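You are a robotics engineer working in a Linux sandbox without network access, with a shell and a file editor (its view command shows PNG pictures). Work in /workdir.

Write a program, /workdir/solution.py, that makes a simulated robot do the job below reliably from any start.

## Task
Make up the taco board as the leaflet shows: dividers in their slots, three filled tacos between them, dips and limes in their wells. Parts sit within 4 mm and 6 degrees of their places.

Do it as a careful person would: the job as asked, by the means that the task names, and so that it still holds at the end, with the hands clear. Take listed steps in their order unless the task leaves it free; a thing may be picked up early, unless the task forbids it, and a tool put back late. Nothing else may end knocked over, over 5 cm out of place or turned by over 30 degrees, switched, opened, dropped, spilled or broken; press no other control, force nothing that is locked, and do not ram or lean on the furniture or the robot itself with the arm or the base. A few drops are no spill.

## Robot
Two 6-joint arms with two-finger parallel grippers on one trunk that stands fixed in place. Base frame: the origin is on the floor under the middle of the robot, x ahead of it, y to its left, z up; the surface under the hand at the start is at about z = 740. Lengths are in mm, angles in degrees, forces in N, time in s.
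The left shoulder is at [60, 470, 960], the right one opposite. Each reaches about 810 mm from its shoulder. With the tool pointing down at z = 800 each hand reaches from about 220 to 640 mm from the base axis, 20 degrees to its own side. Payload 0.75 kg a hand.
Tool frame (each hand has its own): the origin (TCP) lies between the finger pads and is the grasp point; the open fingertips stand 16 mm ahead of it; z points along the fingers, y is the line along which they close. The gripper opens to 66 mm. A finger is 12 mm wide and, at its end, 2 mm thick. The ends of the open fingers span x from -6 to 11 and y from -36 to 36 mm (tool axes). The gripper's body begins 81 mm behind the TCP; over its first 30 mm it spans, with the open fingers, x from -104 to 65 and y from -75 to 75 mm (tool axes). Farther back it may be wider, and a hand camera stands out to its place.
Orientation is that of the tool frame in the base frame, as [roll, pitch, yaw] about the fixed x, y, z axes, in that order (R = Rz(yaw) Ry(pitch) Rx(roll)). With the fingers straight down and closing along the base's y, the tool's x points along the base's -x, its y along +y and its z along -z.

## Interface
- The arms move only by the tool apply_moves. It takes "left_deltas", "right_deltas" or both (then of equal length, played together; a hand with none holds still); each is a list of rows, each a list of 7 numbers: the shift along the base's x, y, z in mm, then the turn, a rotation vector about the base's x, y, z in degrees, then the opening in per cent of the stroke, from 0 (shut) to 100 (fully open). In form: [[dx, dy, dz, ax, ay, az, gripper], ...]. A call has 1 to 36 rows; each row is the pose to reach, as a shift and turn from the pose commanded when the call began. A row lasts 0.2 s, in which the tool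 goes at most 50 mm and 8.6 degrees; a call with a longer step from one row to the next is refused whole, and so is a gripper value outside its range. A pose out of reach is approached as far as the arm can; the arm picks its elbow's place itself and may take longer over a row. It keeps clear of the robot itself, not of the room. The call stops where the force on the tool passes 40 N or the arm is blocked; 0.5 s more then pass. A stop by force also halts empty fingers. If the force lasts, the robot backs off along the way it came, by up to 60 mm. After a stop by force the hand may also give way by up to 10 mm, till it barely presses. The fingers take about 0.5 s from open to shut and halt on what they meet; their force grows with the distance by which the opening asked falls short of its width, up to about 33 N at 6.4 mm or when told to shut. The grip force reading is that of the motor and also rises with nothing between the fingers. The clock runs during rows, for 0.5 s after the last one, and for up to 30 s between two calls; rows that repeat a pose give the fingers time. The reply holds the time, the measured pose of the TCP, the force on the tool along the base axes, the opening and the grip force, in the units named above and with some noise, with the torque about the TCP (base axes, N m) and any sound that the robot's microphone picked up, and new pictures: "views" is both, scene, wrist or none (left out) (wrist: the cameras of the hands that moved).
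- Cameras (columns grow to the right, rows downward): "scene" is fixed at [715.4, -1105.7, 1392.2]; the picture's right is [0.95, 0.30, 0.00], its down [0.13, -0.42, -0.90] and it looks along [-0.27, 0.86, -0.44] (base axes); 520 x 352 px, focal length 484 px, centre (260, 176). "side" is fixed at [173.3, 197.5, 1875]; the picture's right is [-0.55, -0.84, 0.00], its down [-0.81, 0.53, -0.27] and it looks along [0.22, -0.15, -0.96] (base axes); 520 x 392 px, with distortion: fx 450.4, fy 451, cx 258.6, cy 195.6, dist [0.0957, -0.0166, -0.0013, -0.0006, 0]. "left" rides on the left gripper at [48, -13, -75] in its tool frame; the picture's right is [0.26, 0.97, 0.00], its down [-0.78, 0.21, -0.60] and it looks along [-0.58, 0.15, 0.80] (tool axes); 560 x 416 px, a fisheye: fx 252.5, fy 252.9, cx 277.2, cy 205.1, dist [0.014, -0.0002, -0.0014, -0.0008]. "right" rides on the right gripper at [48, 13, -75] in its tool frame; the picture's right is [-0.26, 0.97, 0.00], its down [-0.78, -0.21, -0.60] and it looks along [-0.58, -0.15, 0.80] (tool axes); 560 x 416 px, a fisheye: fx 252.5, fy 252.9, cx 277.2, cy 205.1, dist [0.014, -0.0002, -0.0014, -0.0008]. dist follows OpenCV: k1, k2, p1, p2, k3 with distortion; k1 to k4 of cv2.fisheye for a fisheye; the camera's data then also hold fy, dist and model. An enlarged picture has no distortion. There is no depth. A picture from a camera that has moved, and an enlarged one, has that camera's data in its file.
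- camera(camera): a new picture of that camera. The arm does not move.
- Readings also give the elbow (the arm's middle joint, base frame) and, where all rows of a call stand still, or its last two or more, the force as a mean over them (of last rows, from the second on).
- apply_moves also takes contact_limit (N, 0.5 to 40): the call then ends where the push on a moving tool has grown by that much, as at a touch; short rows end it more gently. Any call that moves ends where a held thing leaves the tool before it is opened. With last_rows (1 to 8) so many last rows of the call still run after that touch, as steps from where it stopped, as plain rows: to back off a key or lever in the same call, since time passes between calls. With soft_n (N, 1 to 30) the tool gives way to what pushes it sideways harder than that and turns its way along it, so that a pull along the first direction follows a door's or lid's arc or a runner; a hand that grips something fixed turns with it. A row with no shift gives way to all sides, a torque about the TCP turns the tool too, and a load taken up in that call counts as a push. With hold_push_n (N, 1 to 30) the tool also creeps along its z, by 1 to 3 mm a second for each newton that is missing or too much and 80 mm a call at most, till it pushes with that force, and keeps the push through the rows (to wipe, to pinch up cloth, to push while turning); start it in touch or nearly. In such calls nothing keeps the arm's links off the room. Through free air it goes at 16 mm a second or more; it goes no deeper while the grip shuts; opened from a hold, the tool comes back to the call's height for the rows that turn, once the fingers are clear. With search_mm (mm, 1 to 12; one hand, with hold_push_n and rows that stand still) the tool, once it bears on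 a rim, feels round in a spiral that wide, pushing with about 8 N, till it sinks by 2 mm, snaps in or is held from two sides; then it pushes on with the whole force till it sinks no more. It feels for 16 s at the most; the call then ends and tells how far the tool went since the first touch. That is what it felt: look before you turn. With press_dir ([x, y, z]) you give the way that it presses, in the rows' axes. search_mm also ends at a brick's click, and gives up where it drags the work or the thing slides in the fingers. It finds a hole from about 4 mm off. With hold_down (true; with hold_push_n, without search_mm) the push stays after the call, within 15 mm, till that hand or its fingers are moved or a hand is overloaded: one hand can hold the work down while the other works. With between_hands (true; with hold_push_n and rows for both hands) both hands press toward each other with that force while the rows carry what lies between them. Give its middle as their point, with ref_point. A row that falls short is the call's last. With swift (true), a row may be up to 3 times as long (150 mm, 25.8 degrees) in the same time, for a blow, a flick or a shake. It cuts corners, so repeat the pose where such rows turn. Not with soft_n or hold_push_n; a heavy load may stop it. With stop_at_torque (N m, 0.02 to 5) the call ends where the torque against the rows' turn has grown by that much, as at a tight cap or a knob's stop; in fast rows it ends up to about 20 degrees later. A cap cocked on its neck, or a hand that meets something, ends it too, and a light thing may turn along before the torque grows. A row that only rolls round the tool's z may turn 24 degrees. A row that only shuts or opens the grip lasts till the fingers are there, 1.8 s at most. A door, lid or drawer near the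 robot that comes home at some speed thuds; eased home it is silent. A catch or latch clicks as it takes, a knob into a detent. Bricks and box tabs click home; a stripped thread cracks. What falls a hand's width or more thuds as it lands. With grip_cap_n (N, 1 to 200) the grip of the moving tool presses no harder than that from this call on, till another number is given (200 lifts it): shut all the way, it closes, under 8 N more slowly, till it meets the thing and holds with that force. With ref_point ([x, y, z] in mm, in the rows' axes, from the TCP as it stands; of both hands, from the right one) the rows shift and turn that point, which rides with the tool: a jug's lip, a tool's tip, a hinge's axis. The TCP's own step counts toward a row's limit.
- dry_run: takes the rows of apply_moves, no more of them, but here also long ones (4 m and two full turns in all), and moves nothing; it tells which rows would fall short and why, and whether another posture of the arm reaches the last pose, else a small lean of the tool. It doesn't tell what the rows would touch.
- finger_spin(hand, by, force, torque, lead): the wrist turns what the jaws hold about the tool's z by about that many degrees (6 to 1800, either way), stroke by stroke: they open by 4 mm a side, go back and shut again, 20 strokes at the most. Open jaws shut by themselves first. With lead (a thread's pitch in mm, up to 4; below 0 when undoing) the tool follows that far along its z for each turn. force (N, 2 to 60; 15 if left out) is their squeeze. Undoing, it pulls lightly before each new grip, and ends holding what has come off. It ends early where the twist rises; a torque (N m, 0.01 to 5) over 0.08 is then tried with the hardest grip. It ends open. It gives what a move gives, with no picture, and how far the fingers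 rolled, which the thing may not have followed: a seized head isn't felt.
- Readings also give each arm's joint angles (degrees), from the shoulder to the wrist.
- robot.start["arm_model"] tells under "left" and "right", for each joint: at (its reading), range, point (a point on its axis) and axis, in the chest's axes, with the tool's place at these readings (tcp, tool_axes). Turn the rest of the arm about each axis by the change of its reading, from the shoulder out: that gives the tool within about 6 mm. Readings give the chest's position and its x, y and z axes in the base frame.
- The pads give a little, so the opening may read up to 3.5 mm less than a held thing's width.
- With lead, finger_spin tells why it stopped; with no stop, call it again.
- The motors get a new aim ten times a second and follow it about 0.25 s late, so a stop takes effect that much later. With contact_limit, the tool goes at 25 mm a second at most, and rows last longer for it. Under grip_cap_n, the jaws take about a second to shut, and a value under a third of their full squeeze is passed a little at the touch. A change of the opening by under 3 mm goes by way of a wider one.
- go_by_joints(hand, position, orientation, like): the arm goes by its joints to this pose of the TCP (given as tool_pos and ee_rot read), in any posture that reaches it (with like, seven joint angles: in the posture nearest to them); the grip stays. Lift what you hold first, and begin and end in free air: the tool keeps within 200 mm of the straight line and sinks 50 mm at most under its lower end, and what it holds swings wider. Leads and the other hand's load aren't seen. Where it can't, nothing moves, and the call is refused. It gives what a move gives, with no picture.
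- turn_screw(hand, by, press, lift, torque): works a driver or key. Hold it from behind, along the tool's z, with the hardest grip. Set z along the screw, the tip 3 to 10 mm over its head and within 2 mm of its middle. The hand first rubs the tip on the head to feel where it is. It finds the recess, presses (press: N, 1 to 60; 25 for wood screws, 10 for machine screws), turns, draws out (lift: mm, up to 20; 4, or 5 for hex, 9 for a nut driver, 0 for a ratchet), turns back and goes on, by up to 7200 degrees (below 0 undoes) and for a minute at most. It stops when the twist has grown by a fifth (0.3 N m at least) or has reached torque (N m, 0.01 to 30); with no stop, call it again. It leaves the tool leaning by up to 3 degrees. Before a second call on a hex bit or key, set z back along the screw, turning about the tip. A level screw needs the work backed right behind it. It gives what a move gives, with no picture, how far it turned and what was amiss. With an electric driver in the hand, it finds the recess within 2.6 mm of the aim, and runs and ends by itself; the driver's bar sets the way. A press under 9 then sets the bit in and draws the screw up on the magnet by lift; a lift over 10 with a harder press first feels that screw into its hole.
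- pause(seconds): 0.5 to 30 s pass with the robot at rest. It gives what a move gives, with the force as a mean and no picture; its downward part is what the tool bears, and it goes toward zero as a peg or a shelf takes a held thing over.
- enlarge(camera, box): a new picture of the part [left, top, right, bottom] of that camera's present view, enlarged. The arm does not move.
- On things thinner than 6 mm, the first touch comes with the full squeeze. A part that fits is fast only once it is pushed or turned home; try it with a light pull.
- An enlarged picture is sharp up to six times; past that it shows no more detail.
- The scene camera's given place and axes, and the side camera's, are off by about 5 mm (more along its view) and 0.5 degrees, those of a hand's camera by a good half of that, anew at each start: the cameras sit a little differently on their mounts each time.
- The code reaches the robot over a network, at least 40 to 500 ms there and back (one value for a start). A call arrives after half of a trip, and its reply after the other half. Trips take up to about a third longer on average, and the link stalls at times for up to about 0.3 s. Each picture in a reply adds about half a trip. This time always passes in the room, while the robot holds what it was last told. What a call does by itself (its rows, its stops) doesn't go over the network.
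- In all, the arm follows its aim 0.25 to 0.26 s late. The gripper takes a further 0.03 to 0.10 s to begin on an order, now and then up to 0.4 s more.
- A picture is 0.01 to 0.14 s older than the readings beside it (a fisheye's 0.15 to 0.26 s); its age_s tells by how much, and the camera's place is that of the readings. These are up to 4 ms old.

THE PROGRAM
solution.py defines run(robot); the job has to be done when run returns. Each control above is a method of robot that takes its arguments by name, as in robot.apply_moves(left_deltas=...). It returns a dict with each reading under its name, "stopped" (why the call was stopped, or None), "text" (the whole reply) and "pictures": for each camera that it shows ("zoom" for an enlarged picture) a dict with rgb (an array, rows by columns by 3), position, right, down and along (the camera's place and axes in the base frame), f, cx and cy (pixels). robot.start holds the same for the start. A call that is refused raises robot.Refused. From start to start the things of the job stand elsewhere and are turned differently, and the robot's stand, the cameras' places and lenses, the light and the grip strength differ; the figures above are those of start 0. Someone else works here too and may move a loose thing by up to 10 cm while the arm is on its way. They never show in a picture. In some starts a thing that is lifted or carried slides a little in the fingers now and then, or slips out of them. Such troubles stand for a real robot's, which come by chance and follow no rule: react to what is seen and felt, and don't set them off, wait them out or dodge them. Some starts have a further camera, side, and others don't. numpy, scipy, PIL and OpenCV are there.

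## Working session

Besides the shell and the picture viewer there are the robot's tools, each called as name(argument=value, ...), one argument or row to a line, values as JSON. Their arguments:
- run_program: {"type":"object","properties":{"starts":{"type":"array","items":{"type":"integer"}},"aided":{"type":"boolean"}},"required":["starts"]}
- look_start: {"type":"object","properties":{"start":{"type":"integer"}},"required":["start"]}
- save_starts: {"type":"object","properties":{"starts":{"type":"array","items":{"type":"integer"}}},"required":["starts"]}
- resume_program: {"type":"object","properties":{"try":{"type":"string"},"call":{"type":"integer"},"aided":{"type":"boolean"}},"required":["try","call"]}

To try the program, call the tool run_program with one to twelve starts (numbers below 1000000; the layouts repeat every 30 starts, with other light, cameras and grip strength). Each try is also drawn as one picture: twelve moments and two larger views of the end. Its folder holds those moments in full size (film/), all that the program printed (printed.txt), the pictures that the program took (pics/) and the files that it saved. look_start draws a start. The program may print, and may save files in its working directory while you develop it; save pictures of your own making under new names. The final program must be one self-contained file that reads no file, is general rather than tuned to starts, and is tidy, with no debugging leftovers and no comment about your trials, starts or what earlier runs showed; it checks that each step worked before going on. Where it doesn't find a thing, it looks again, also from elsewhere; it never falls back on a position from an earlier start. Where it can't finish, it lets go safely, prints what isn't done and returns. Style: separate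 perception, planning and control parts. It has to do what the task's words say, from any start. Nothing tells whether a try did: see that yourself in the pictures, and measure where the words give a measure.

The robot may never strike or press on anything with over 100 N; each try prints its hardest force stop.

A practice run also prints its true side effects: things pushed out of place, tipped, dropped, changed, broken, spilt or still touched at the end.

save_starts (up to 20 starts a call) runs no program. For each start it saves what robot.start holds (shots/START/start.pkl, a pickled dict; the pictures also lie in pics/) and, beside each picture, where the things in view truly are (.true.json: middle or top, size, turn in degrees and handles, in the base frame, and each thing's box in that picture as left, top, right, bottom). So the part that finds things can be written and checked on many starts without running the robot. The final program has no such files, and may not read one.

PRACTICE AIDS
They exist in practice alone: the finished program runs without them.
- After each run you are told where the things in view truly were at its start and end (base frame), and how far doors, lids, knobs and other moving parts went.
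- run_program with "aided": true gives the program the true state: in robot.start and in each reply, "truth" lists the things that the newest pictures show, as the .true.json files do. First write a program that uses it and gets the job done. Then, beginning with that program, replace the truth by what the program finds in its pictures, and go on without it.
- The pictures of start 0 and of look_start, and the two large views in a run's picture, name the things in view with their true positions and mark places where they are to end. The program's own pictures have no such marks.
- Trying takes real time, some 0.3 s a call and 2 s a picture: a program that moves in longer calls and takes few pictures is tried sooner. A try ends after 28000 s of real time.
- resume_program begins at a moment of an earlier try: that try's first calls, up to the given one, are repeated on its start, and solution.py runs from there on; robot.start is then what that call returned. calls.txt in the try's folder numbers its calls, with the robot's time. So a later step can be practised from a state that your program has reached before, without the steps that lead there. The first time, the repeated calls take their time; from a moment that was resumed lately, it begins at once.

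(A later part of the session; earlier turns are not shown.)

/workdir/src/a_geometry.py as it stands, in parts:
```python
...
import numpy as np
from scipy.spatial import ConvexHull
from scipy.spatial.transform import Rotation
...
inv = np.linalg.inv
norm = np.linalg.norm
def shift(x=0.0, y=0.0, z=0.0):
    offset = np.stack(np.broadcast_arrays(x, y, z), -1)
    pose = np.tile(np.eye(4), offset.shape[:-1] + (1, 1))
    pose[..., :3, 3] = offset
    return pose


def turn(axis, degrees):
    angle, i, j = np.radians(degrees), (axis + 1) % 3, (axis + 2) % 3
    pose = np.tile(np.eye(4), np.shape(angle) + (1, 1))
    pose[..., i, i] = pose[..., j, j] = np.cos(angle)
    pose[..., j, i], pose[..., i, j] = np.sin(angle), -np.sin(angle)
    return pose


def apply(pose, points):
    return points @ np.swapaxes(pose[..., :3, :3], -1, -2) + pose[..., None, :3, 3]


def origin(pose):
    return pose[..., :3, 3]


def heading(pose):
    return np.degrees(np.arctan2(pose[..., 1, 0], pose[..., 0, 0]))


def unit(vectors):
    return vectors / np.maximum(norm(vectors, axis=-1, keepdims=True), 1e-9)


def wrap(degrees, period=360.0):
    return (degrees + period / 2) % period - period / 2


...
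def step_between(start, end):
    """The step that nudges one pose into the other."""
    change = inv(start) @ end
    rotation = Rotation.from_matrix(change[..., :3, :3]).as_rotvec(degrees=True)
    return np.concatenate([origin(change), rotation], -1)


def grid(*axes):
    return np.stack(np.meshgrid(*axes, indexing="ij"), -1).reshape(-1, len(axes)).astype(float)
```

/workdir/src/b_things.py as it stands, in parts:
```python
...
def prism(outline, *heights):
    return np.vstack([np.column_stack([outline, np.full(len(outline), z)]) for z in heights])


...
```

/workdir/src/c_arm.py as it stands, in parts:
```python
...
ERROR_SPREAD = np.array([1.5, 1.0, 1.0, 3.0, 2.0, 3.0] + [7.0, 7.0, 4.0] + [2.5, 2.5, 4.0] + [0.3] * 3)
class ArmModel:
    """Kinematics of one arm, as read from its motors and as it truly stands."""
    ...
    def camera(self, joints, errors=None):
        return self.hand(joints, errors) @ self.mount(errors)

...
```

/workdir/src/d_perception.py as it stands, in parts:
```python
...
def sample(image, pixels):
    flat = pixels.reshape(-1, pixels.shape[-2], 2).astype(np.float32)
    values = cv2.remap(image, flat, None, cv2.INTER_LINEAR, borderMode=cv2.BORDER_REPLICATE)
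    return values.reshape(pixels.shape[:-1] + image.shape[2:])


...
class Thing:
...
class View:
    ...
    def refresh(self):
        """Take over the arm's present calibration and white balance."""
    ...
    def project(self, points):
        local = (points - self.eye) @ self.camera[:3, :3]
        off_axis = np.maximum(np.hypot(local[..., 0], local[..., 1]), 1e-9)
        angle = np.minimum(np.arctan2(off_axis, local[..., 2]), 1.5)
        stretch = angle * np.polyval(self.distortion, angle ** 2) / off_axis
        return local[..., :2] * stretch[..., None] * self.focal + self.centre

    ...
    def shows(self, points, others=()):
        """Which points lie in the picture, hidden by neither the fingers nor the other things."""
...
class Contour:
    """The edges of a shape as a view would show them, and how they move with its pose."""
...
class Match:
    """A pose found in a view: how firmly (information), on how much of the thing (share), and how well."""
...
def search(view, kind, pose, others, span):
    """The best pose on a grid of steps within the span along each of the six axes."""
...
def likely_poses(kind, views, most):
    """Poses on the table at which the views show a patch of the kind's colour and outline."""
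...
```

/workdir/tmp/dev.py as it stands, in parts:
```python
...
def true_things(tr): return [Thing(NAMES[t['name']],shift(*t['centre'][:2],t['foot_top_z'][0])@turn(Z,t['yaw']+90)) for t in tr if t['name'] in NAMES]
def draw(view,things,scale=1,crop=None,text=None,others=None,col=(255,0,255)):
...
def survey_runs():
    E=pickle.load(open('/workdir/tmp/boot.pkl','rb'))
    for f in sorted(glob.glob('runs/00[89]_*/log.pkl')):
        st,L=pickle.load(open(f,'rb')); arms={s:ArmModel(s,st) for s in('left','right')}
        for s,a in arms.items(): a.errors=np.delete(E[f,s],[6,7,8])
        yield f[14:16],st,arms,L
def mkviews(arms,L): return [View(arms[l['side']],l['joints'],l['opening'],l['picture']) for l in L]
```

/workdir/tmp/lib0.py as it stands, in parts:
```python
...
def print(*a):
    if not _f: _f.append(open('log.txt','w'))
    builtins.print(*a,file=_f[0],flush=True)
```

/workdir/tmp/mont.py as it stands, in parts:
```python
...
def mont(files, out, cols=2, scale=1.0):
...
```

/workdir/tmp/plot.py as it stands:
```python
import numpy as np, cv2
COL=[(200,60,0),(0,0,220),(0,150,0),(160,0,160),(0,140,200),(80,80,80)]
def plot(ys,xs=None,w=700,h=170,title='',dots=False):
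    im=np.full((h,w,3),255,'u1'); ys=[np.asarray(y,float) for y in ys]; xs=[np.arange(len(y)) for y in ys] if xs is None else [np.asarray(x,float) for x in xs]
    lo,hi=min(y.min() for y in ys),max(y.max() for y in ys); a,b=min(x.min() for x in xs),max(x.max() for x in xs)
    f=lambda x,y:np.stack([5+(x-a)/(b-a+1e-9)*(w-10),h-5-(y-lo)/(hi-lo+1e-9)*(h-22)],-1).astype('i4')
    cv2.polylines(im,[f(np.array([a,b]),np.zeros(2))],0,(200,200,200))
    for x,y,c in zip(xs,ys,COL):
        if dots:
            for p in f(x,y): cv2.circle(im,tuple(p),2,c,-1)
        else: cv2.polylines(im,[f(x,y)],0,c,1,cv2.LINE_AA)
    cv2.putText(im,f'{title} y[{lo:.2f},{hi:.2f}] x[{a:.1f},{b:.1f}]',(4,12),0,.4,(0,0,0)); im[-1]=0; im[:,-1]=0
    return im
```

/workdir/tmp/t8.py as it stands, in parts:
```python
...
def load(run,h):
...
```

```bash
cd /workdir; ls pics shots start0/pics; cat tmp/mont.py; cat tmp/fr5.py; cat shots/0/pics/*scene*.true.json 2>/dev/null | head -60
```

```text
pics:

shots:
0
1
10
100
11
12
1234
123456
13
14
15
16
17
18
19
2
20
21
217
22
23
24
25
26
27
28
29
3
30
31
4
44
5
500001
5555
6
654321
7
77777
8
9
999999

start0/pics:
000_left.json
000_left.png
000_right.json
000_right.png
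000_scene.json
000_scene.png
000_side.json
000_side.png
import sys, cv2, numpy as np
def mont(files, out, cols=2, scale=1.0):
    ims=[cv2.imread(f) if isinstance(f,str) else f for f in files]
    if scale!=1: ims=[cv2.resize(i,None,fx=scale,fy=scale,interpolation=cv2.INTER_AREA if scale<1 else cv2.INTER_CUBIC) for i in ims]
    h=max(i.shape[0] for i in ims); w=max(i.shape[1] for i in ims)
    rows=(len(ims)+cols-1)//cols
    M=np.zeros((rows*h,cols*w,3),np.uint8)
    for k,i in enumerate(ims):
        M[k//cols*h:k//cols*h+i.shape[0], k%cols*w:k%cols*w+i.shape[1]]=i
    cv2.imwrite(out,M)
if __name__=='__main__':
    mont(sys.argv[4:], sys.argv[1], int(sys.argv[2]), float(sys.argv[3]))
import pickle,glob,sys; sys.path.insert(0,'tmp')
from plot import plot; from mont import mont
exec(open('src/a_geometry.py').read()); exec(open('src/c_arm.py').read()); exec(open('src/f_control.py').read())
np.set_printoptions(precision=2,suppress=True,linewidth=220)
st=pickle.load(open('shots/0/start.pkl','rb'))
S=[]
def feats(a,q):
    P=a.forward(q); r=np.radians(q); s1,s2=np.sin(r[:,1]),np.sin(r[:,1]+r[:,2])
    # torque arms of hand weight along z and x
    def U(q): P=a.forward(q); return np.stack([P[:,2,2],-P[:,2,0]],1)
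    G=np.stack([(U(q+e*1e-3)-U(q))/np.radians(1e-3) for e in np.eye(6)],1)
    return s1,s2,G
for i,f in enumerate(sorted(glob.glob('runs/009_*/hist.pkl'))):
    H=pickle.load(open(f,'rb'))
    for side in('left','right'):
        a=ArmModel(side,st); h=[x for x in H if x[0]==side]
        q0=np.array([x[1] for x in h]); q1=np.array([x[3] for x in h]); c=np.array([x[2][-1] for x in h])
        T=a.forward(c)@inv(TOOL_TO_HAND)
        Ji=np.stack([(a.inverse(shift(*e[:3]*1e-3)@nudged(T,np.r_[0,0,0,e[3:]]*1e-3)@TOOL_TO_HAND)-a.inverse(T@TOOL_TO_HAND))/1e-3 for e in np.eye(6)],-1)
        T0=a.forward(q0[0]-Drive._sag(q0[0]))@inv(TOOL_TO_HAND)
        S.append(dict(a=a,q0=q0,q1=q1,c=c,Ji=Ji,ft=feats(a,q1),T0=T0,name=f[14:16]+side[0],h=h))
rows=[];ys=[];meta=[]
NG=8; PR=np.array([2,2,3,.6,.6,.3,.02,.08,.04,.03,.03,.03])
use=np.array([[0,0,0,0,0,1,0,0],[1,1,1,1,0,1,1,0],[1,0,1,1,0,1,0,0],[0,0,0,1,1,1,0,0],[0,0,0,1,1,1,0,0],[0,0,0,0,0,1,0,0]])
blocks=[]
for k,s in enumerate(S):
    s1,s2,G=s['ft']; dq=s['q1']-s['q0']
    for n in range(len(dq)):
        m=abs(dq[n])>0.15; A=np.zeros((6,6*NG+len(S)*12)); sg=np.sign(dq[n])
        for j in range(6):
            A[j,j*NG:(j+1)*NG]=use[j]*[1,s1[n],s2[n],G[n,j,0],G[n,j,1],sg[j],sg[j]*s1[n],sg[j]*s2[n]]
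            A[j,6*NG+k*12:6*NG+k*12+12]=np.r_[-s['Ji'][n,j],np.eye(6)[j]*sg[j]]*PR
        C=s['Ji'][n]@np.diag([.4**2]*3+[.18**2]*3)@s['Ji'][n].T+np.eye(6)*.03**2
        if m.any(): blocks.append((A,s['c'][n]-s['q1'][n],m,inv(np.linalg.cholesky(C[m][:,m])),s['Ji'][n],dq[n],n))
A=np.vstack([b[3]@b[0][b[2]] for b in blocks]); y=np.concatenate([b[3]@b[1][b[2]] for b in blocks]); w=np.ones(len(y))
for it in range(5):
    x=np.linalg.solve((A*w[:,None]).T@A+np.eye(A.shape[1]),(A*w[:,None]).T@y); res=y-A@x; w=1/(1+(res/3)**2)
print('1 s1 s2 Gz Gx sg sg*s1 sg*s2',res.std()); print(x[:6*NG].reshape(6,NG)); P=x[6*NG:].reshape(-1,12)*PR
print('per-arm mean',P[::2].mean(0),P[1::2].mean(0),'\nstd',P[::2].std(0))
for nm,f in(('large',lambda b:abs(b[5]).max()>10),('small',lambda b:abs(b[5]).max()<10)):
    E=np.array([inv(b[4])@(b[1]-b[0]@x) for b in blocks if b[2].all() and f(b)]); print(nm,len(E),E.std(0),np.median(abs(E),0)*1.48)
I=np.array([s['a'].inverse(shift(*p[:3])@nudged(s['T0'],np.r_[0,0,0,p[3:6]])@TOOL_TO_HAND)-s['q0'][0] for s,p in zip(S,P)])
q=np.radians([s['q0'][0] for s in S]); s1,s2=np.sin(q[:,1]),np.sin(q[:,1]+q[:,2]); I[:,1]+=.1+1.05*s1+.66*s2; I[:,2]+=.38*s2
print('initial lead beyond sag',I.mean(0),I.std(0))
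{"time_s": 0.0, "things": [{"name": "taco board", "centre": [451.0, 94.0, 752.0], "size": [320.0, 220.0, 24.0], "yaw": -89.0, "tilt": 0, "foot_top_z": [740.0, 764.0], "box": [248, 159, 348, 225]}, {"name": "taco divider", "centre": [359.0, 518.0, 766.0], "size": [18.0, 70.0, 44.0], "yaw": -90.0, "tilt": 0, "foot_top_z": [744.0, 788.0], "box": [295, 123, 314, 138]}, {"name": "taco divider", "centre": [359.0, 458.0, 766.0], "size": [18.0, 70.0, 44.0], "yaw": -90.0, "tilt": 0, "foot_top_z": [744.0, 788.0], "box": [290, 129, 311, 144]}, {"name": "taco divider", "centre": [359.0, 398.0, 766.0], "size": [18.0, 70.0, 44.0], "yaw": -90.0, "tilt": 0, "foot_top_z": [744.0, 788.0], "box": [286, 134, 307, 150]}, {"name": "taco divider", "centre": [359.0, 338.0, 766.0], "size": [18.0, 70.0, 44.0], "yaw": -90.0, "tilt": 0, "foot_top_z": [744.0, 788.0], "box": [281, 141, 303, 157]}, {"name": "stand-up shell", "centre": [546.0, 505.0, 774.0], "size": [51.0, 124.0, 59.0], "yaw": 86.0, "tilt": 0, "foot_top_z": [744.0, 803.0], "box": [343, 125, 373, 147]}, {"name": "taco meat portion", "centre": [547.0, -128.0, 754.0], "size": [25.0, 99.0, 20.0], "yaw": -90.0, "tilt": 0, "foot_top_z": [744.0, 764.0], "box": [298, 225, 340, 243]}, {"name": "cheese stick", "centre": [310.0, 12.0, 746.0], "size": [24.0, 84.0, 12.0], "yaw": 180.0, "tilt": 0, "foot_top_z": [740.0, 752.0], "box": [237, 187, 255, 206]}, {"name": "tomato slice", "centre": [608.0, 63.0, 746.0], "size": [25.0, 58.0, 12.0], "yaw": 175.0, "tilt": 0, "foot_top_z": [740.0, 752.0], "box": [350, 198, 362, 211]}, {"name": "stand-up shell", "centre": [519.0, 428.0, 774.0], "size": [51.0, 124.0, 59.0], "yaw": -90.0, "tilt": 0, "foot_top_z": [744.0, 803.0], "box": [325, 131, 363, 154]}, {"name": "taco meat portion", "centre": [547.0, -184.0,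 754.0], "size": [25.0, 99.0, 20.0], "yaw": -90.0, "tilt": 0, "foot_top_z": [744.0, 764.0], "box": [293, 238, 336, 256]}, {"name": "cheese stick", "centre": [381.0, -184.0, 750.0], "size": [24.0, 84.0, 12.0], "yaw": 111.0, "tilt": 0, "foot_top_z": [744.0, 756.0], "box": [229, 231, 264, 241]}, {"name": "avocado slice", "centre": [258.0, -74.0, 746.0], "size": [25.0, 58.0, 12.0], "yaw": -9.0, "tilt": 0, "foot_top_z": [740.0, 752.0], "box": [207, 201, 223, 214]}, {"name": "stand-up shell", "centre": [519.0, 343.0, 774.0], "size": [51.0, 124.0, 59.0], "yaw": -90.0, "tilt": 0, "foot_top_z": [744.0, 803.0], "box": [320, 140, 360, 164]}, {"name": "taco meat portion", "centre": [547.0, -240.0, 754.0], "size": [25.0, 99.0, 20.0], "yaw": -90.0, "tilt": 0, "foot_top_z": [744.0, 764.0], "box": [286, 251, 332, 270]}, {"name": "cheese stick", "centre": [406.0, -309.0, 750.0], "size": [24.0, 84.0, 12.0], "yaw": 27.0, "tilt": 0, "foot_top_z": [744.0, 756.0], "box": [231, 254, 247, 283]}]}
```

View /workdir/start0/pics/000_side.png

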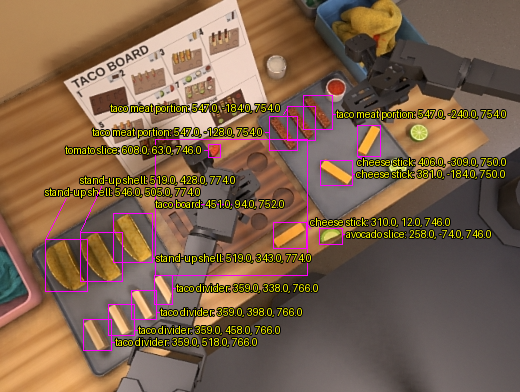

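View /workdir/tmp/a.png

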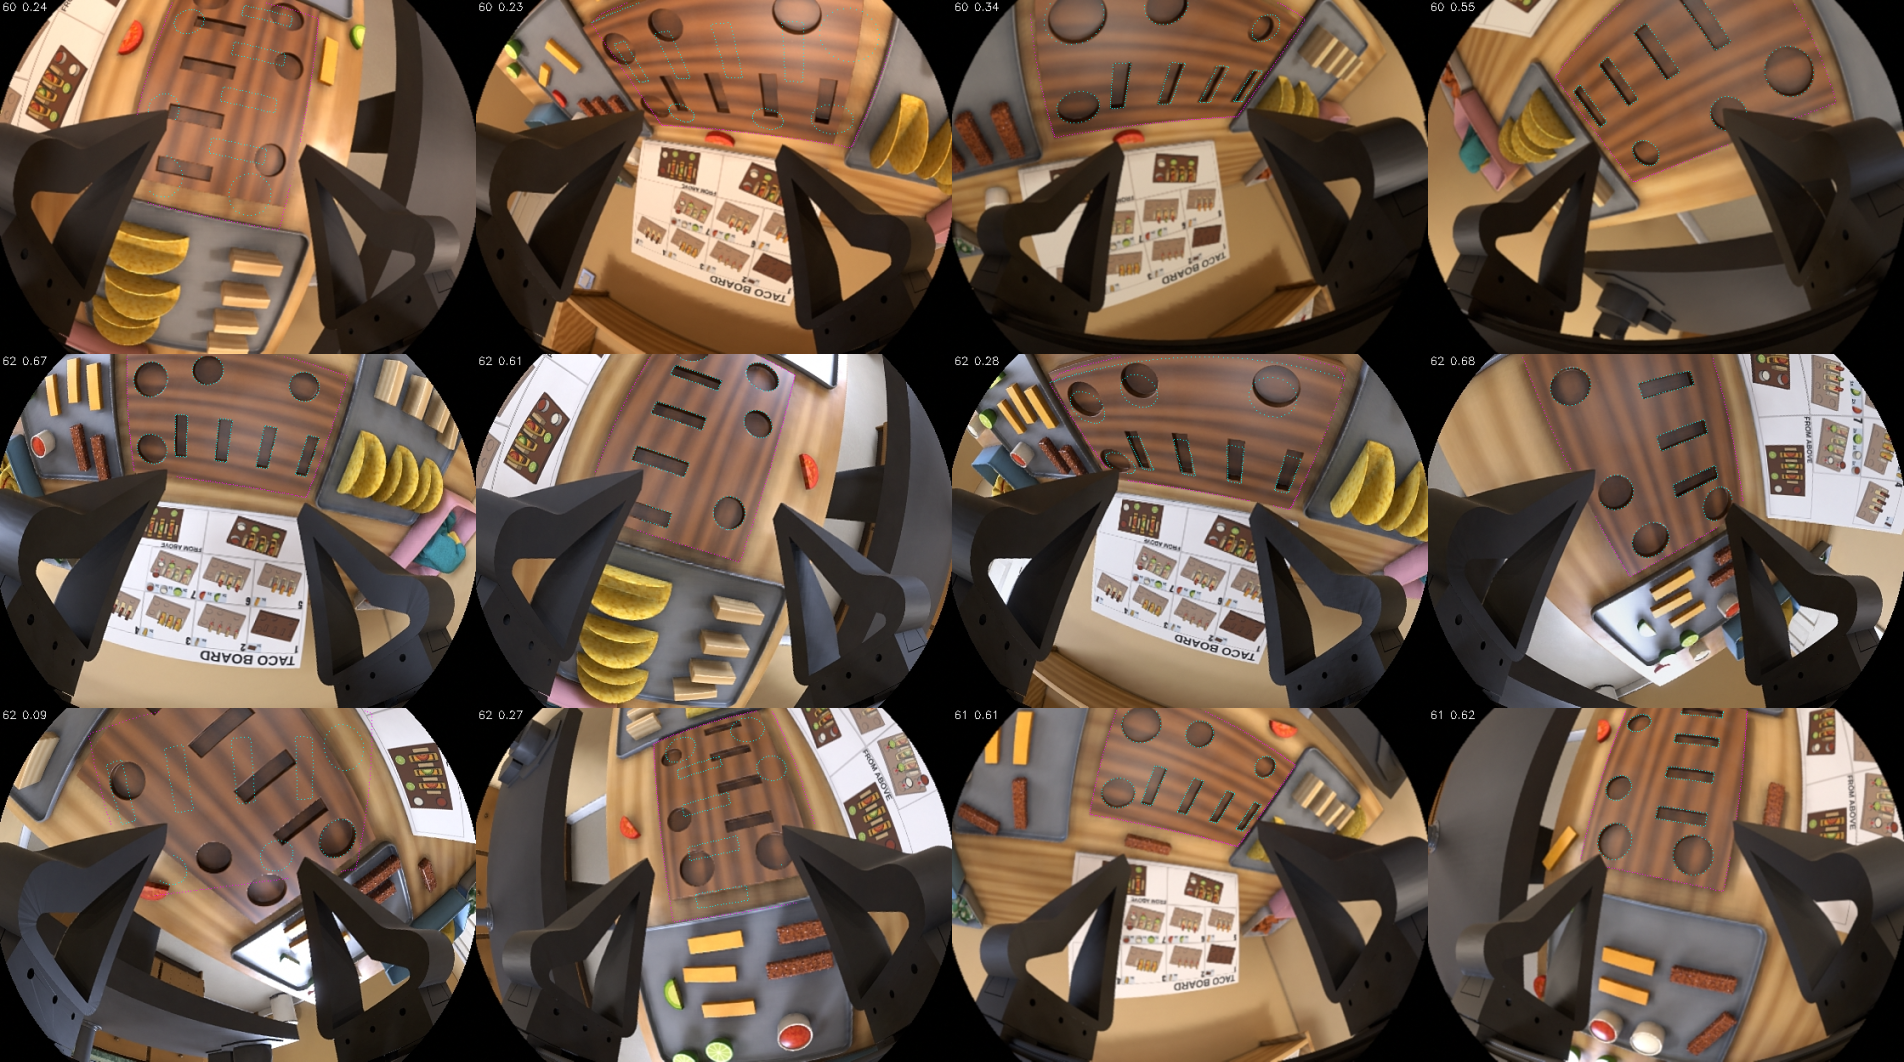

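```bash
cd /workdir; sed -i 's/^from scipy.spatial import ConvexHull/from scipy.optimize import least_squares\nfrom scipy.spatial import ConvexHull/' src/a_geometry.py
cat > src/d_scene.py <<'EOF'


def sight_board(view, guesses, others=()):
    """The board in a view whose camera may be far from where it is thought to be, or None."""
    for guess in guesses:
        for span in (0.0, 20.0):
            start = search(view, BOARD, guess, others, [span, span, 0, 0, 0, span / 3.5])
            match = fit(view, BOARD, start, others, [20, 20, 10, 3, 3, 5], reaches=(10, 8, 6, 4, 3, 2, 2))
            if match.support > 0.41 and match.share > 0.25:
                return match
    return None


def board_guesses(views):
    for pose in likely_poses(BOARD, views, 2):
        yield from (pose, pose @ turn(Z, 180))


def adjust(arms, sightings, board):
    """Find the arms' errors and the level board's pose that explain all sightings of the board."""
    count = len(ERROR_SPREAD)
    groups = []
    for index, arm in enumerate(arms):
        own = [(view.joints, seen, weight) for view, (seen, weight) in sightings.items() if view.arm is arm]
        if own:
            groups.append((arm, slice(index * count, (index + 1) * count), *map(np.array, zip(*own))))

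    def board_at(values):
        return board @ shift(*100 * values[-3:-1]) @ turn(Z, 30 * values[-1])

    def misfits(values):
        parts = [values]
        for arm, own, joints, seen, weights in groups:
            steps = step_between(board_at(values), arm.camera(joints, values[own] * ERROR_SPREAD) @ seen)
            parts.append((weights @ steps[..., None]).ravel())
        return np.concatenate(parts)

    values = np.concatenate([arm.errors / ERROR_SPREAD for arm in arms] + [np.zeros(3)])
    for loss in ("linear", "soft_l1"):
        values = least_squares(misfits, values, loss=loss, f_scale=2.0, ftol=1e-3).x
    for arm, own, *_ in groups:
        arm.errors = values[own] * ERROR_SPREAD
    return board_at(values)


def calibrate(arms, views, board=None):
    """Calibrate the arms and their cameras' colours on the board; returns its pose and the views that show it."""
    sightings = {}
    for view in views + views:
        if view in sightings:
            continue
        view.refresh()
        match = sight_board(view, itertools.chain([] if board is None else [board], board_guesses([view])))
        if match:
            doubt = 2 * inv(match.information + 1e-3 * np.eye(6)) + np.diag([0.3, 0.3, 0.3, 0.15, 0.15, 0.1]) ** 2
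            sightings[view] = inv(view.camera) @ match.pose, inv(np.linalg.cholesky(doubt))
            board = adjust(arms, sightings, level(match.pose, TABLE) if board is None else board)
    for arm in {view.arm for view in sightings}:
        top = apply(board, grid(np.arange(-100, 101, 10), np.arange(-150, 151, 10), [BOARD_TOP]))
        colours = [sample(view.rgb, view.project(top))[view.shows(top)] for view in sightings if view.arm is arm]
        gains = BOARD_COLOUR / np.median(np.vstack(colours), 0)
        arm.balance = gains / gains.mean()
    for view in views:
        view.refresh()
    return board, list(sightings)
EOF
cat >> src/a_geometry.py <<'EOF'
EOF
python3 - <<'EOF'
s=open('/workdir/src/a_geometry.py').read()
s=s.replace('''def unit(vectors):''','''def level(pose, height):
    """The upright pose at that height with the same place and heading."""
    return shift(*origin(pose)[:2], height) @ turn(Z, heading(pose))


def unit(vectors):''')
open('/workdir/src/a_geometry.py','w').write(s)
EOF
cat > tmp/p2.py <<'EOF'
from dev import *
OUT={}
for name,st,arms,L in survey_runs():
    T=true_things(st['truth']); B=T[0].pose; good={s:a.errors for s,a in arms.items()}
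    for a in arms.values(): a.errors=a.errors*0
    t0=time.time(); V=mkviews(arms,[l for l in L if l['tag']=='cal'])
    b,seen=calibrate(list(arms.values()),V)
    print(name,len(seen),step_between(B,b),round(time.time()-t0,1),arms['left'].balance,arms['right'].balance)
    for v in mkviews(arms,[l for l in L if l['tag']!='cal']):
        if Contour(v,BOARD,b,[]).share>.4:
            m=sight_board(v,[b])
            if m: print('    ',v.arm.side[0],step_between(b,m.pose),'%.2f %.2f'%(m.support,m.share))
    OUT[name]=b,{s:(a.errors,a.balance) for s,a in arms.items()}
pickle.dump(OUT,open('tmp/cal2.pkl','wb'))
EOF
python3 tmp/p2.py
```

```text
60 10 [3.78 3.66 0.   0.   0.   0.74] 2.5 [0.91 1.   1.1 ] [0.93 0.98 1.08]
     l [ 0.11 -1.08  0.3   0.08  0.08 -0.07] 0.58 0.85
     l [-1.83 -0.37 -3.65 -0.83 -0.47  0.17] 0.57 0.51
     l [-0.44 -2.17 -1.65 -0.78 -0.62 -0.03] 0.64 0.60
     l [-0.21 -0.16  0.32 -0.12  0.06  0.05] 0.60 0.75
     r [ 1.46  2.31 -3.85  0.29 -0.76  0.02] 0.54 0.55
     r [-0.4   1.94 -2.4   0.99 -0.99  0.18] 0.49 0.61
     r [ 0.32 -0.09 -0.16  0.01 -0.05 -0.01] 0.60 0.77
62 10 [-4.62  3.93  0.    0.    0.    0.61] 2.2 [1.06 1.02 0.93] [1. 1. 1.]
     l [ 0.69  0.36  1.03  0.32 -0.33 -0.03] 0.56 0.77
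     l [ 0.17 -0.66  0.51  0.    0.27  0.12] 0.64 0.64
     l [ 0.48 -0.97 -0.4  -0.33 -0.31  0.08] 0.65 0.73
     l [ 0.16  0.16  0.46  0.08 -0.17  0.12] 0.66 0.79
     r [ 1.12  3.36 -1.02  0.33 -0.3   0.34] 0.59 0.73
     r [-1.25  1.71 -0.84  0.24 -0.17 -0.05] 0.62 0.80
     r [-0.15  0.12  0.66 -0.02 -0.08  0.1 ] 0.66 0.81
61 10 [-2.16  0.7   0.    0.    0.   -0.19] 2.0 [1.02 1.   0.98] [0.95 0.99 1.06]
     l [ 1.13 -1.99 -0.03  0.03  0.54  0.06] 0.63 0.97
     l [-1.09 -2.21 -1.81 -0.8  -0.57 -0.14] 0.60 0.71
     l [-0.16 -0.56  0.34 -0.11  0.1   0.02] 0.62 0.79
     r [-1.54  1.26 -0.22  0.51  0.52  0.27] 0.57 0.47
     r [-1.78  2.23 -3.36  0.63  0.33  0.2 ] 0.50 0.51
     r [ 0.12 -0.11  0.48  0.02  0.23  0.03] 0.61 0.69
63 10 [ 3.84 -7.89  0.    0.    0.   -0.92] 2.2 [1.02 1.01 0.97] [0.98 1.   1.02]
     l [-0.12 -0.24 -0.39  0.17 -0.01  0.03] 0.61 0.91
     l [-0.92  0.35 -2.68  0.23 -0.94  0.19] 0.55 0.44
     l [-0.17 -1.61 -1.82 -0.77 -1.36  0.17] 0.57 0.63
     l [-0.56 -0.    0.26  0.14  0.11  0.12] 0.52 0.79
     r [-0.41  2.94 -3.34  0.02 -0.41  0.08] 0.60 0.59
     r [-3.18  0.79 -1.87  0.74 -0.03  0.23] 0.64 0.45
     r [-0.39  0.36 -0.16  0.07  0.09  0.14] 0.63 0.73
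67 10 [ 6.36  3.23  0.    0.    0.   -0.37] 2.2 [1.03 1.01 0.97] [0.95 1.01 1.04]
     l [ 0.03 -1.02  0.12  0.03  0.42 -0.05] 0.62 0.90
     l [-2.4  -4.17 -5.77 -0.87  0.48 -0.33] 0.48 0.42
     l [-0.34  0.11  0.2   0.05  0.12  0.05] 0.60 0.74
     r [-0.44 -0.18 -0.36  0.02  0.22  0.01] 0.63 0.78
     r [-0.95 -0.2  -0.23  0.12  0.24  0.17] 0.63 0.59
     r [-1.29  3.69 -2.56  0.43  0.17  0.2 ] 0.48 0.48
     r [-0.08  0.2  -0.    0.03 -0.05 -0.01] 0.65 0.78
69 10 [1.69 4.   0.   0.   0.   0.18] 2.5 [0.94 0.99 1.07] [0.93 0.98 1.09]
     l [ 0.27 -0.49  0.07 -0.54  0.1   0.11] 0.49 0.59
     l [0.42 0.11 0.37 0.13 0.05 0.24] 0.42 0.79
     r [-1.61  0.54  0.68  0.05  0.54 -0.02] 0.54 0.89
     r [-1.08  0.04 -0.65  0.13 -0.2  -0.08] 0.58 0.89
     r [-0.23  0.39  0.49 -0.05  0.21 -0.08] 0.59 0.79
72 10 [-0.96 -0.66  0.    0.    0.   -0.04] 2.1 [1.09 1.01 0.9 ] [1.03 1.02 0.96]
     l [ 0.43 -0.31 -0.52  0.33 -0.12 -0.01] 0.66 0.92
     l [-0.89 -1.97 -2.11 -1.03  0.1  -0.01] 0.62 0.41
     l [ 0.33 -2.08 -0.72 -0.6  -0.82  0.08] 0.61 0.59
     l [-0.13  0.04  0.29  0.06 -0.08  0.03] 0.62 0.75
     r [ 1.32 -0.39 -0.31 -0.05 -0.31  0.01] 0.69 0.53
     r [ 1.95  2.28 -1.25  0.42 -0.23 -0.06] 0.62 0.58
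     r [-0.21  0.06  0.25  0.03 -0.19  0.05] 0.61 0.71
74 10 [ 2.19 -1.61  0.    0.    0.   -0.31] 2.4 [1.02 1.01 0.97] [0.99 0.99 1.02]
     l [-0.1  -0.56 -0.03 -0.04  0.   -0.05] 0.62 0.87
     l [ 1.06  0.16 -2.16  0.25 -0.17 -0.11] 0.63 0.63
     l [ 0.07  0.26 -0.36  0.25  0.02  0.04] 0.56 0.55
     r [-0.18  1.74  0.81  0.23  0.36  0.12] 0.58 0.74
     r [-1.79  1.72  0.31  0.28  0.45  0.09] 0.59 0.45
     r [-0.17  0.07 -0.08  0.05 -0.11 -0.05] 0.67 0.72
75 10 [ 0.84  1.57  0.    0.    0.   -1.07] 2.1 [1.04 1.01 0.95] [1.04 1.01 0.95]
     l [-0.83 -3.15  0.03 -0.12  0.29 -0.12] 0.55 0.81
     l [-3.39 -2.77 -4.53 -1.68 -0.47 -0.09] 0.52 0.43
     l [-0.47 -0.44  0.24 -0.24  0.13 -0.01] 0.50 0.78
     r [ 1.75  0.22  0.32  0.06 -0.53  0.14] 0.57 0.78
     r [ 1.55 -0.44 -0.35  0.15 -0.38 -0.05] 0.61 0.80
     r [-0.34 -0.31 -0.05  0.06 -0.07  0.02] 0.60 0.77
79 10 [8.01 4.19 0.   0.   0.   0.02] 2.6 [1.02 1.01 0.98] [1.03 0.99 0.98]
     l [ 0.   -0.62 -0.5   0.17  0.08  0.05] 0.65 0.89
     l [-0.51 -1.95 -1.4  -0.52 -0.54 -0.04] 0.65 0.67
     l [-0.05  0.03 -0.01 -0.03  0.08 -0.07] 0.58 0.77
     r [-1.8   1.18 -1.59 -0.17  0.24  0.03] 0.69 0.60
     r [-2.68  0.79 -2.73  0.77  0.38  0.35] 0.56 0.61
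     r [-2.19 13.6  -9.1   1.2   0.06 -0.11] 0.44 0.51
     r [ 0.05 -0.17  0.06 -0.05  0.15  0.09] 0.61 0.81
82 10 [ 1.41 -1.66  0.    0.    0.    0.45] 1.8 [1.01 1.03 0.96] [0.96 1.   1.04]
     l [ 0.74  0.25  0.1   0.62 -0.46  0.07] 0.56 0.74
     l [-0.99 -0.29  0.55  0.15  0.72  0.19] 0.68 0.58
     l [ 0.46 -2.07 -2.79 -0.73 -0.58 -0.01] 0.59 0.71
     l [ 3.96 -1.93 -4.64 -0.24 -1.42 -0.16] 0.57 0.46
     l [-0.36  0.1   0.27 -0.   -0.02  0.03] 0.63 0.77
     r [-2.32  4.65  0.04  0.38  0.44  0.13] 0.56 0.56
     r [-4.49  2.65 -0.66  0.81  0.26  0.33] 0.47 0.64
     r [ 0.18 -0.11 -0.18  0.19 -0.09 -0.13] 0.50 0.80
86 10 [4.54 3.99 0.   0.   0.   0.19] 2.1 [1.01 1.   0.99] [0.95 0.97 1.08]
     l [ 1.84 -1.98  1.34  0.76  0.02  0.18] 0.43 0.80
     l [-0.16  0.88  1.31  0.05  0.13  0.32] 0.59 0.44
     l [-1.51 -0.96 -0.77 -1.1   0.44 -0.06] 0.51 0.60
     l [  5.31  -4.82 -10.3   -0.16  -2.73   0.12] 0.60 0.53
     l [-0.47 -0.26  1.29  0.05  0.    0.18] 0.46 0.71
     r [ 0.26  3.7  -0.43  0.41  0.1   0.16] 0.50 0.62
     r [-2.3   1.16  0.14  0.29 -0.34  0.17] 0.53 0.74
     r [-0.03 -0.16  0.53 -0.08  0.05 -0.07] 0.55 0.81
87 10 [ 1.86  0.29  0.    0.    0.   -0.86] 2.0 [1.04 0.99 0.97] [0.96 0.99 1.06]
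     l [ 0.77 -1.55 -0.28 -0.06  0.49  0.1 ] 0.59 0.93
     l [-1.75  0.76 -2.39 -0.64 -0.76 -0.02] 0.55 0.43
     l [-1.41 -1.62 -1.58 -0.65 -0.14  0.02] 0.58 0.67
     l [-0.31 -0.04  0.12 -0.01  0.19 -0.01] 0.55 0.78
     r [ 5.95  3.23 -6.53  0.77 -1.29  0.01] 0.57 0.49
     r [ 1.11  2.21 -0.76  0.3  -0.75  0.  ] 0.61 0.58
     r [ 0.15 -0.12 -0.07 -0.01 -0.12  0.05] 0.70 0.75
89 10 [-3.98 -0.34  0.    0.    0.   -0.83] 2.2 [0.93 1.   1.07] [0.91 0.98 1.11]
     l [ 1.41 -2.45 -0.16  0.08  0.27  0.05] 0.58 0.86
     l [ 0.86  2.59 -1.03  0.25 -0.81 -0.14] 0.67 0.42
     l [-2.24  1.39 -0.79  0.09 -0.66  0.05] 0.67 0.61
     l [-1.31 -2.24 -2.08 -1.03 -0.48 -0.26] 0.63 0.61
     l [-0.2  -0.13  0.19 -0.03  0.05  0.05] 0.65 0.77
     r [ 2.78  1.84  0.3   0.08 -0.4   0.27] 0.55 0.51
     r [1.05 1.37 0.42 0.27 0.17 0.17] 0.44 0.63
     r [-0.11 -0.47 -0.18  0.14  0.06  0.05] 0.57 0.78
```

```bash
cd /workdir; cat >> tmp/dev.py <<'EOF'
def cal_runs(only=None):
    C=pickle.load(open('/workdir/tmp/cal2.pkl','rb'))
    for f in sorted(glob.glob('runs/00[89]_*/log.pkl')):
        name=f[14:16]
        if only and name not in only: continue
        st,L=pickle.load(open(f,'rb')); arms={s:ArmModel(s,st) for s in('left','right')}; b,E=C[name]
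        for s,a in arms.items(): a.errors,a.balance=E[s]
        T=true_things(st['truth']); M=b@inv(T[0].pose)
        for t in T: t.pose=M@t.pose
        yield name,arms,T,mkviews(arms,L)
def ortho(V,z=750,pitch=1.5):
    xs, ys = np.arange(950,130,-pitch), np.arange(900,-860,-pitch); P=grid(xs,ys,[z]).reshape(len(xs),len(ys),3); tot=0;w=1e-12
    for v in V:
        p=v.project(P); t=sample(v.free,p)*((v.eye[Z]-z)/norm(v.eye-P,axis=2))**20; tot=tot+t[...,None]*sample(v.rgb,p)*v.arm.balance; w=w+t
    return np.clip(tot/w[...,None],0,255).astype(np.uint8)[:,:,::-1].copy(),lambda p:np.round(np.stack([(900-p[...,1])/pitch,(950-p[...,0])/pitch],-1)).astype(np.int32)
EOF
cat > tmp/p3.py <<'EOF'
from dev import *
ims=[]
for name,arms,T,V in cal_runs(['60','62','69','74','79','86']):
    im,px=ortho(V,pitch=1.9); cv2.putText(im,name,(5,20),0,.7,(255,255,255),2); ims.append(im)
mont(ims,'tmp/a.png',2)
EOF
python3 tmp/p3.py
```

```text
(no output)
```

View /workdir/tmp/a.png

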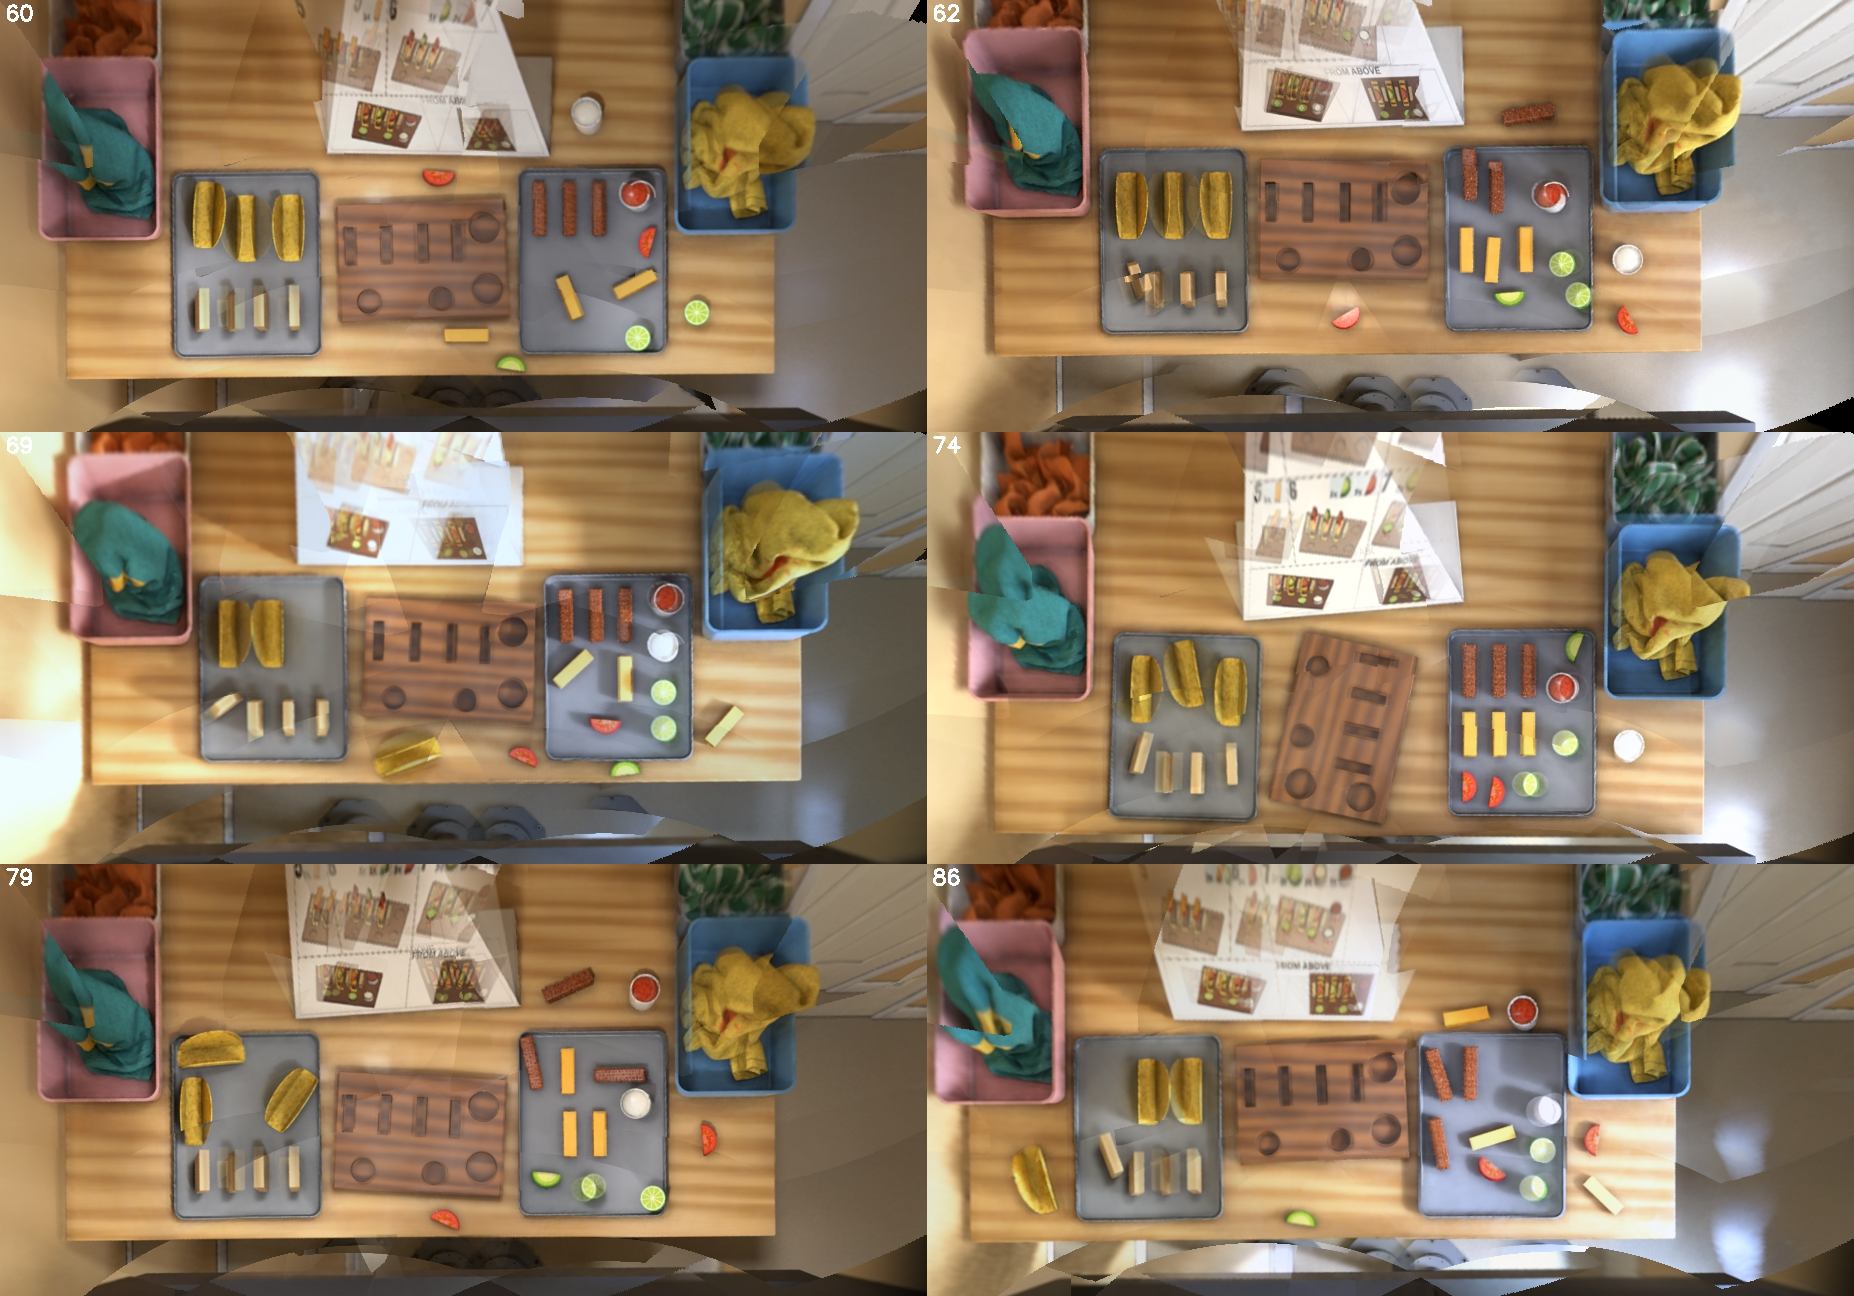

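```bash
cd /workdir; cat >> src/d_scene.py <<'EOF'


def best_views(views, kind, pose, others, most):
    """The views that show most of a thing at this pose, nearest and steepest first."""
    corners = apply(pose, kind.shape.points[::5])

    def merit(view):
        sight = view.eye - origin(pose)
        return view.shows(corners, others).mean() ** 3 * unit(sight)[Z] ** 2 * 300 / norm(sight)

    merits = {view: merit(view) for view in views}
    ranked = sorted(views, key=merits.get, reverse=True)[:most]
    return [view for view in ranked if merits[view] > max(0.02, 0.25 * merits[ranked[0]])]


def examine(kind, pose, views, others):
    """Fit a standing thing in the best view, and rate it by that view and the next best."""
    matches = []
    for view in best_views(views, kind, pose, others, 3):
        spin = 1e-3 if kind.period == 0 else 1.0
        if matches:
            matches.append(fit(view, kind, matches[0].pose, others, [2, 2, 1.5, 0.3, 0.3, 1.5 * spin]))
        else:
            reach = max(6.0, kind.shape.radius / 12)
            start = search(view, kind, pose, others, [reach, reach, 0, 0, 0, 9 * bool(kind.period)])
            matches.append(fit(view, kind, start, others, [6, 6, 1.5, 0.3, 0.3, 8 * spin]))
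    if not matches:
        return Match(pose)
    return Match(matches[0].pose, matches[0].information, matches[0].share,
                 np.mean([match.support for match in matches]), np.mean([match.colour for match in matches]))


def overlap(first, second):
    outlines = [apply(thing.pose, prism(thing.kind.shape.footprint, 0))[:, :2].astype(np.float32)
                for thing in (first, second)]
    return cv2.intersectConvexConvex(*outlines)[0] > 0.2 * min(map(cv2.contourArea, outlines))


def detect(wanted, views, known, least=0.6):
    """Things on the table beside the known ones, best first, of each kind as many as are wanted at most."""
    candidates = [(examine(kind, pose @ shift(z=TRAY_FLOOR / 2), views, known), kind)
                  for kind in set(wanted) for pose in likely_poses(kind, views, 2 * wanted.count(kind) + 6)]
    found, wanted = [], list(wanted)
    for match, kind in sorted(candidates, key=lambda candidate: -candidate[0].quality):
        thing = Thing(kind, level(match.pose, origin(match.pose)[Z]))
        thing.match = match
        if not any(overlap(thing, other) for other in known + found):
            if kind in wanted and match.quality > least:
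                wanted.remove(kind)
                found.append(thing)
            else:
                REJ.append(thing)
    return found
EOF
cat > tmp/p4.py <<'EOF'
from dev import *
import dev
W=[DIVIDER]*4+[SHELL]*3+[MEAT]*3+[CHEESE]*3+[TOMATO]*2+[AVOCADO]+[LIME]*2+[CREAM,SALSA]
ims=[];OUT={}
for name,arms,T,V in cal_runs(sys.argv[1:]):
    dev.REJ=[]; t0=time.time(); F=detect(W,V,[T[0]]); OUT[name]=[(t.kind.name,t.pose) for t in F]
    o=[]
    for k in dict.fromkeys(W):
        f=[t for t in F if t.kind is k]; r=[t.match.quality for t in dev.REJ if t.kind is k]+[0]
        bad=sum(1 for t in T if t.kind is k and not any(norm(origin(t.pose)-origin(x.pose))<7 and abs(wrap(heading(t.pose)-heading(x.pose),k.period))<6 for x in f))
        o.append(f'{k.name[:3]} {min([t.match.quality for t in f]+[9]):.2f}/{max(r):.2f}'+'!'*bad+'?'*(W.count(k)-len(f)))
    print(name,*o,round(time.time()-t0))
    im,px=ortho(V,pitch=2.6); cv2.putText(im,name,(5,20),0,.7,(255,255,255),2)
    for t in F:
        cv2.polylines(im,[px(apply(t.pose,prism(t.kind.shape.footprint,0)))],True,(255,0,255)); cv2.putText(im,t.kind.name[:2],px(origin(t.pose)).tolist(),0,.35,(0,0,0))
    ims.append(im)
mont(ims[:12],'tmp/a.png',3); pickle.dump(OUT,open('tmp/det.pkl','wb'))
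EOF
python3 tmp/p4.py
```

```text
60 div 0.88/0.60 she 0.63/0.55!? mea 0.63/0.60!!?? che 0.87/0.35 tom 0.84/0.35 avo 1.12/0.00 lim 1.01/0.00 cre 0.83/0.41 sal 9.00/0.59? 6
62 div 0.63/0.58!!? she 0.63/0.43!? mea 0.63/0.45 che 0.93/0.72 tom 0.99/0.34 avo 1.12/0.00 lim 1.00/0.00 cre 0.88/0.41 sal 0.61/0.00 6
61 div 0.85/0.45! she 0.67/0.59!!!? mea 0.62/0.55! che 0.85/0.43 tom 0.72/0.25 avo 1.13/0.00 lim 1.00/0.00 cre 0.82/0.36 sal 0.64/0.00 6
63 div 0.85/0.59 she 0.60/0.47!!? mea 0.64/0.58!!!?? che 0.86/0.43 tom 0.83/0.00 avo 1.11/0.00 lim 0.73/0.00 cre 0.96/0.41 sal 0.72/0.00 6
67 div 0.86/0.51 she 0.61/0.55!!?? mea 0.69/0.58!!?? che 0.88/0.67 tom 0.87/0.00 avo 1.08/0.00 lim 0.94/0.00 cre 0.81/0.41 sal 0.80/0.00 5
69 div 0.80/0.59 she 9.00/0.53!!!??? mea 0.62/0.57!!?? che 0.67/0.59!!?? tom 0.67/0.00 avo 0.84/0.69 lim 0.83/0.32 cre 0.84/0.32 sal 0.65/0.00 6
72 div 0.79/0.58 she 0.64/0.40 mea 0.61/0.57 che 1.02/0.35 tom 1.00/0.00 avo 1.10/0.00 lim 1.00/0.00 cre 0.74/0.47 sal 0.71/0.00 5
74 div 0.88/0.62 she 0.60/0.50!? mea 0.67/0.66!! che 0.74/0.59 tom 0.84/0.00 avo 0.98/0.00 lim 0.78/0.00 cre 0.90/0.40 sal 0.85/0.00 6
75 div 0.80/0.42!!! she 9.00/0.52!!!??? mea 0.62/0.47! che 0.98/0.53 tom 0.68/0.00 avo 0.98/0.00 lim 0.97/0.00 cre 0.81/0.32 sal 0.74/0.00 6
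79 div 0.93/0.53 she 0.66/0.46! mea 0.69/0.59!!?? che 0.95/0.27 tom 0.97/0.28 avo 1.08/0.00 lim 0.99/0.00 cre 0.79/0.37 sal 0.65/0.00 6
82 div 0.95/0.73 she 0.67/0.39!? mea 0.65/0.55!? che 0.66/0.57!!?? tom 0.92/0.55? avo 1.10/0.42 lim 0.91/0.00 cre 0.74/0.41 sal 0.63/0.29 5
86 div 0.75/0.62!! she 0.61/0.55!!?? mea 0.65/0.55!? che 0.96/0.51!!?? tom 0.71/0.58? avo 1.16/0.63 lim 9.00/0.28?? cre 0.71/0.43 sal 0.71/0.22 6
87 div 0.81/0.58!! she 0.60/0.60!!!?? mea 0.64/0.60! che 0.95/0.57 tom 0.96/0.00 avo 1.23/0.60 lim 1.03/0.00 cre 0.86/0.35 sal 0.68/0.00 5
89 div 0.79/0.57!!! she 0.67/0.57!!?? mea 0.60/0.58!!? che 0.78/0.37 tom 0.86/0.24 avo 1.20/0.00 lim 0.91/0.00 cre 0.80/0.39 sal 0.70/0.00 6
```

```bash
cd /workdir; cat > tmp/p5.py <<'EOF'
from dev import *
D=pickle.load(open('tmp/det.pkl','rb')); K={k.name:k for k in(LIME,CREAM,SALSA)}
ims=[]
for name,arms,T,V in cal_runs(['60','69','75','82','86','87','89']):
    extra={n:Thing(K[n],p) for n,p in D[name] if n in K}
    for t in [T[1],T[3],T[5],T[9],T[6],T[7]]+[extra.get(n) for n in K]:
        if t is None: ims.append(np.zeros((9,9,3),np.uint8)); continue
        oth=[o for o in T if o is not t]; v=best_views(V,t.kind,t.pose,oth,1)[0]
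        m=fit(v,t.kind,t.pose,oth,[2,2,1,.3,.3,1])
        ims.append(draw(v,[Thing(t.kind,m.pose)],2 if t.kind is SHELL else 2.5 if t in T else 4,(t.middle,200),f'{name} {m.support:.2f} {m.colour:.2f}',others=oth))
mont(ims,'tmp/a.png',9)
EOF
python3 tmp/p5.py
```

```text
(no output)
```

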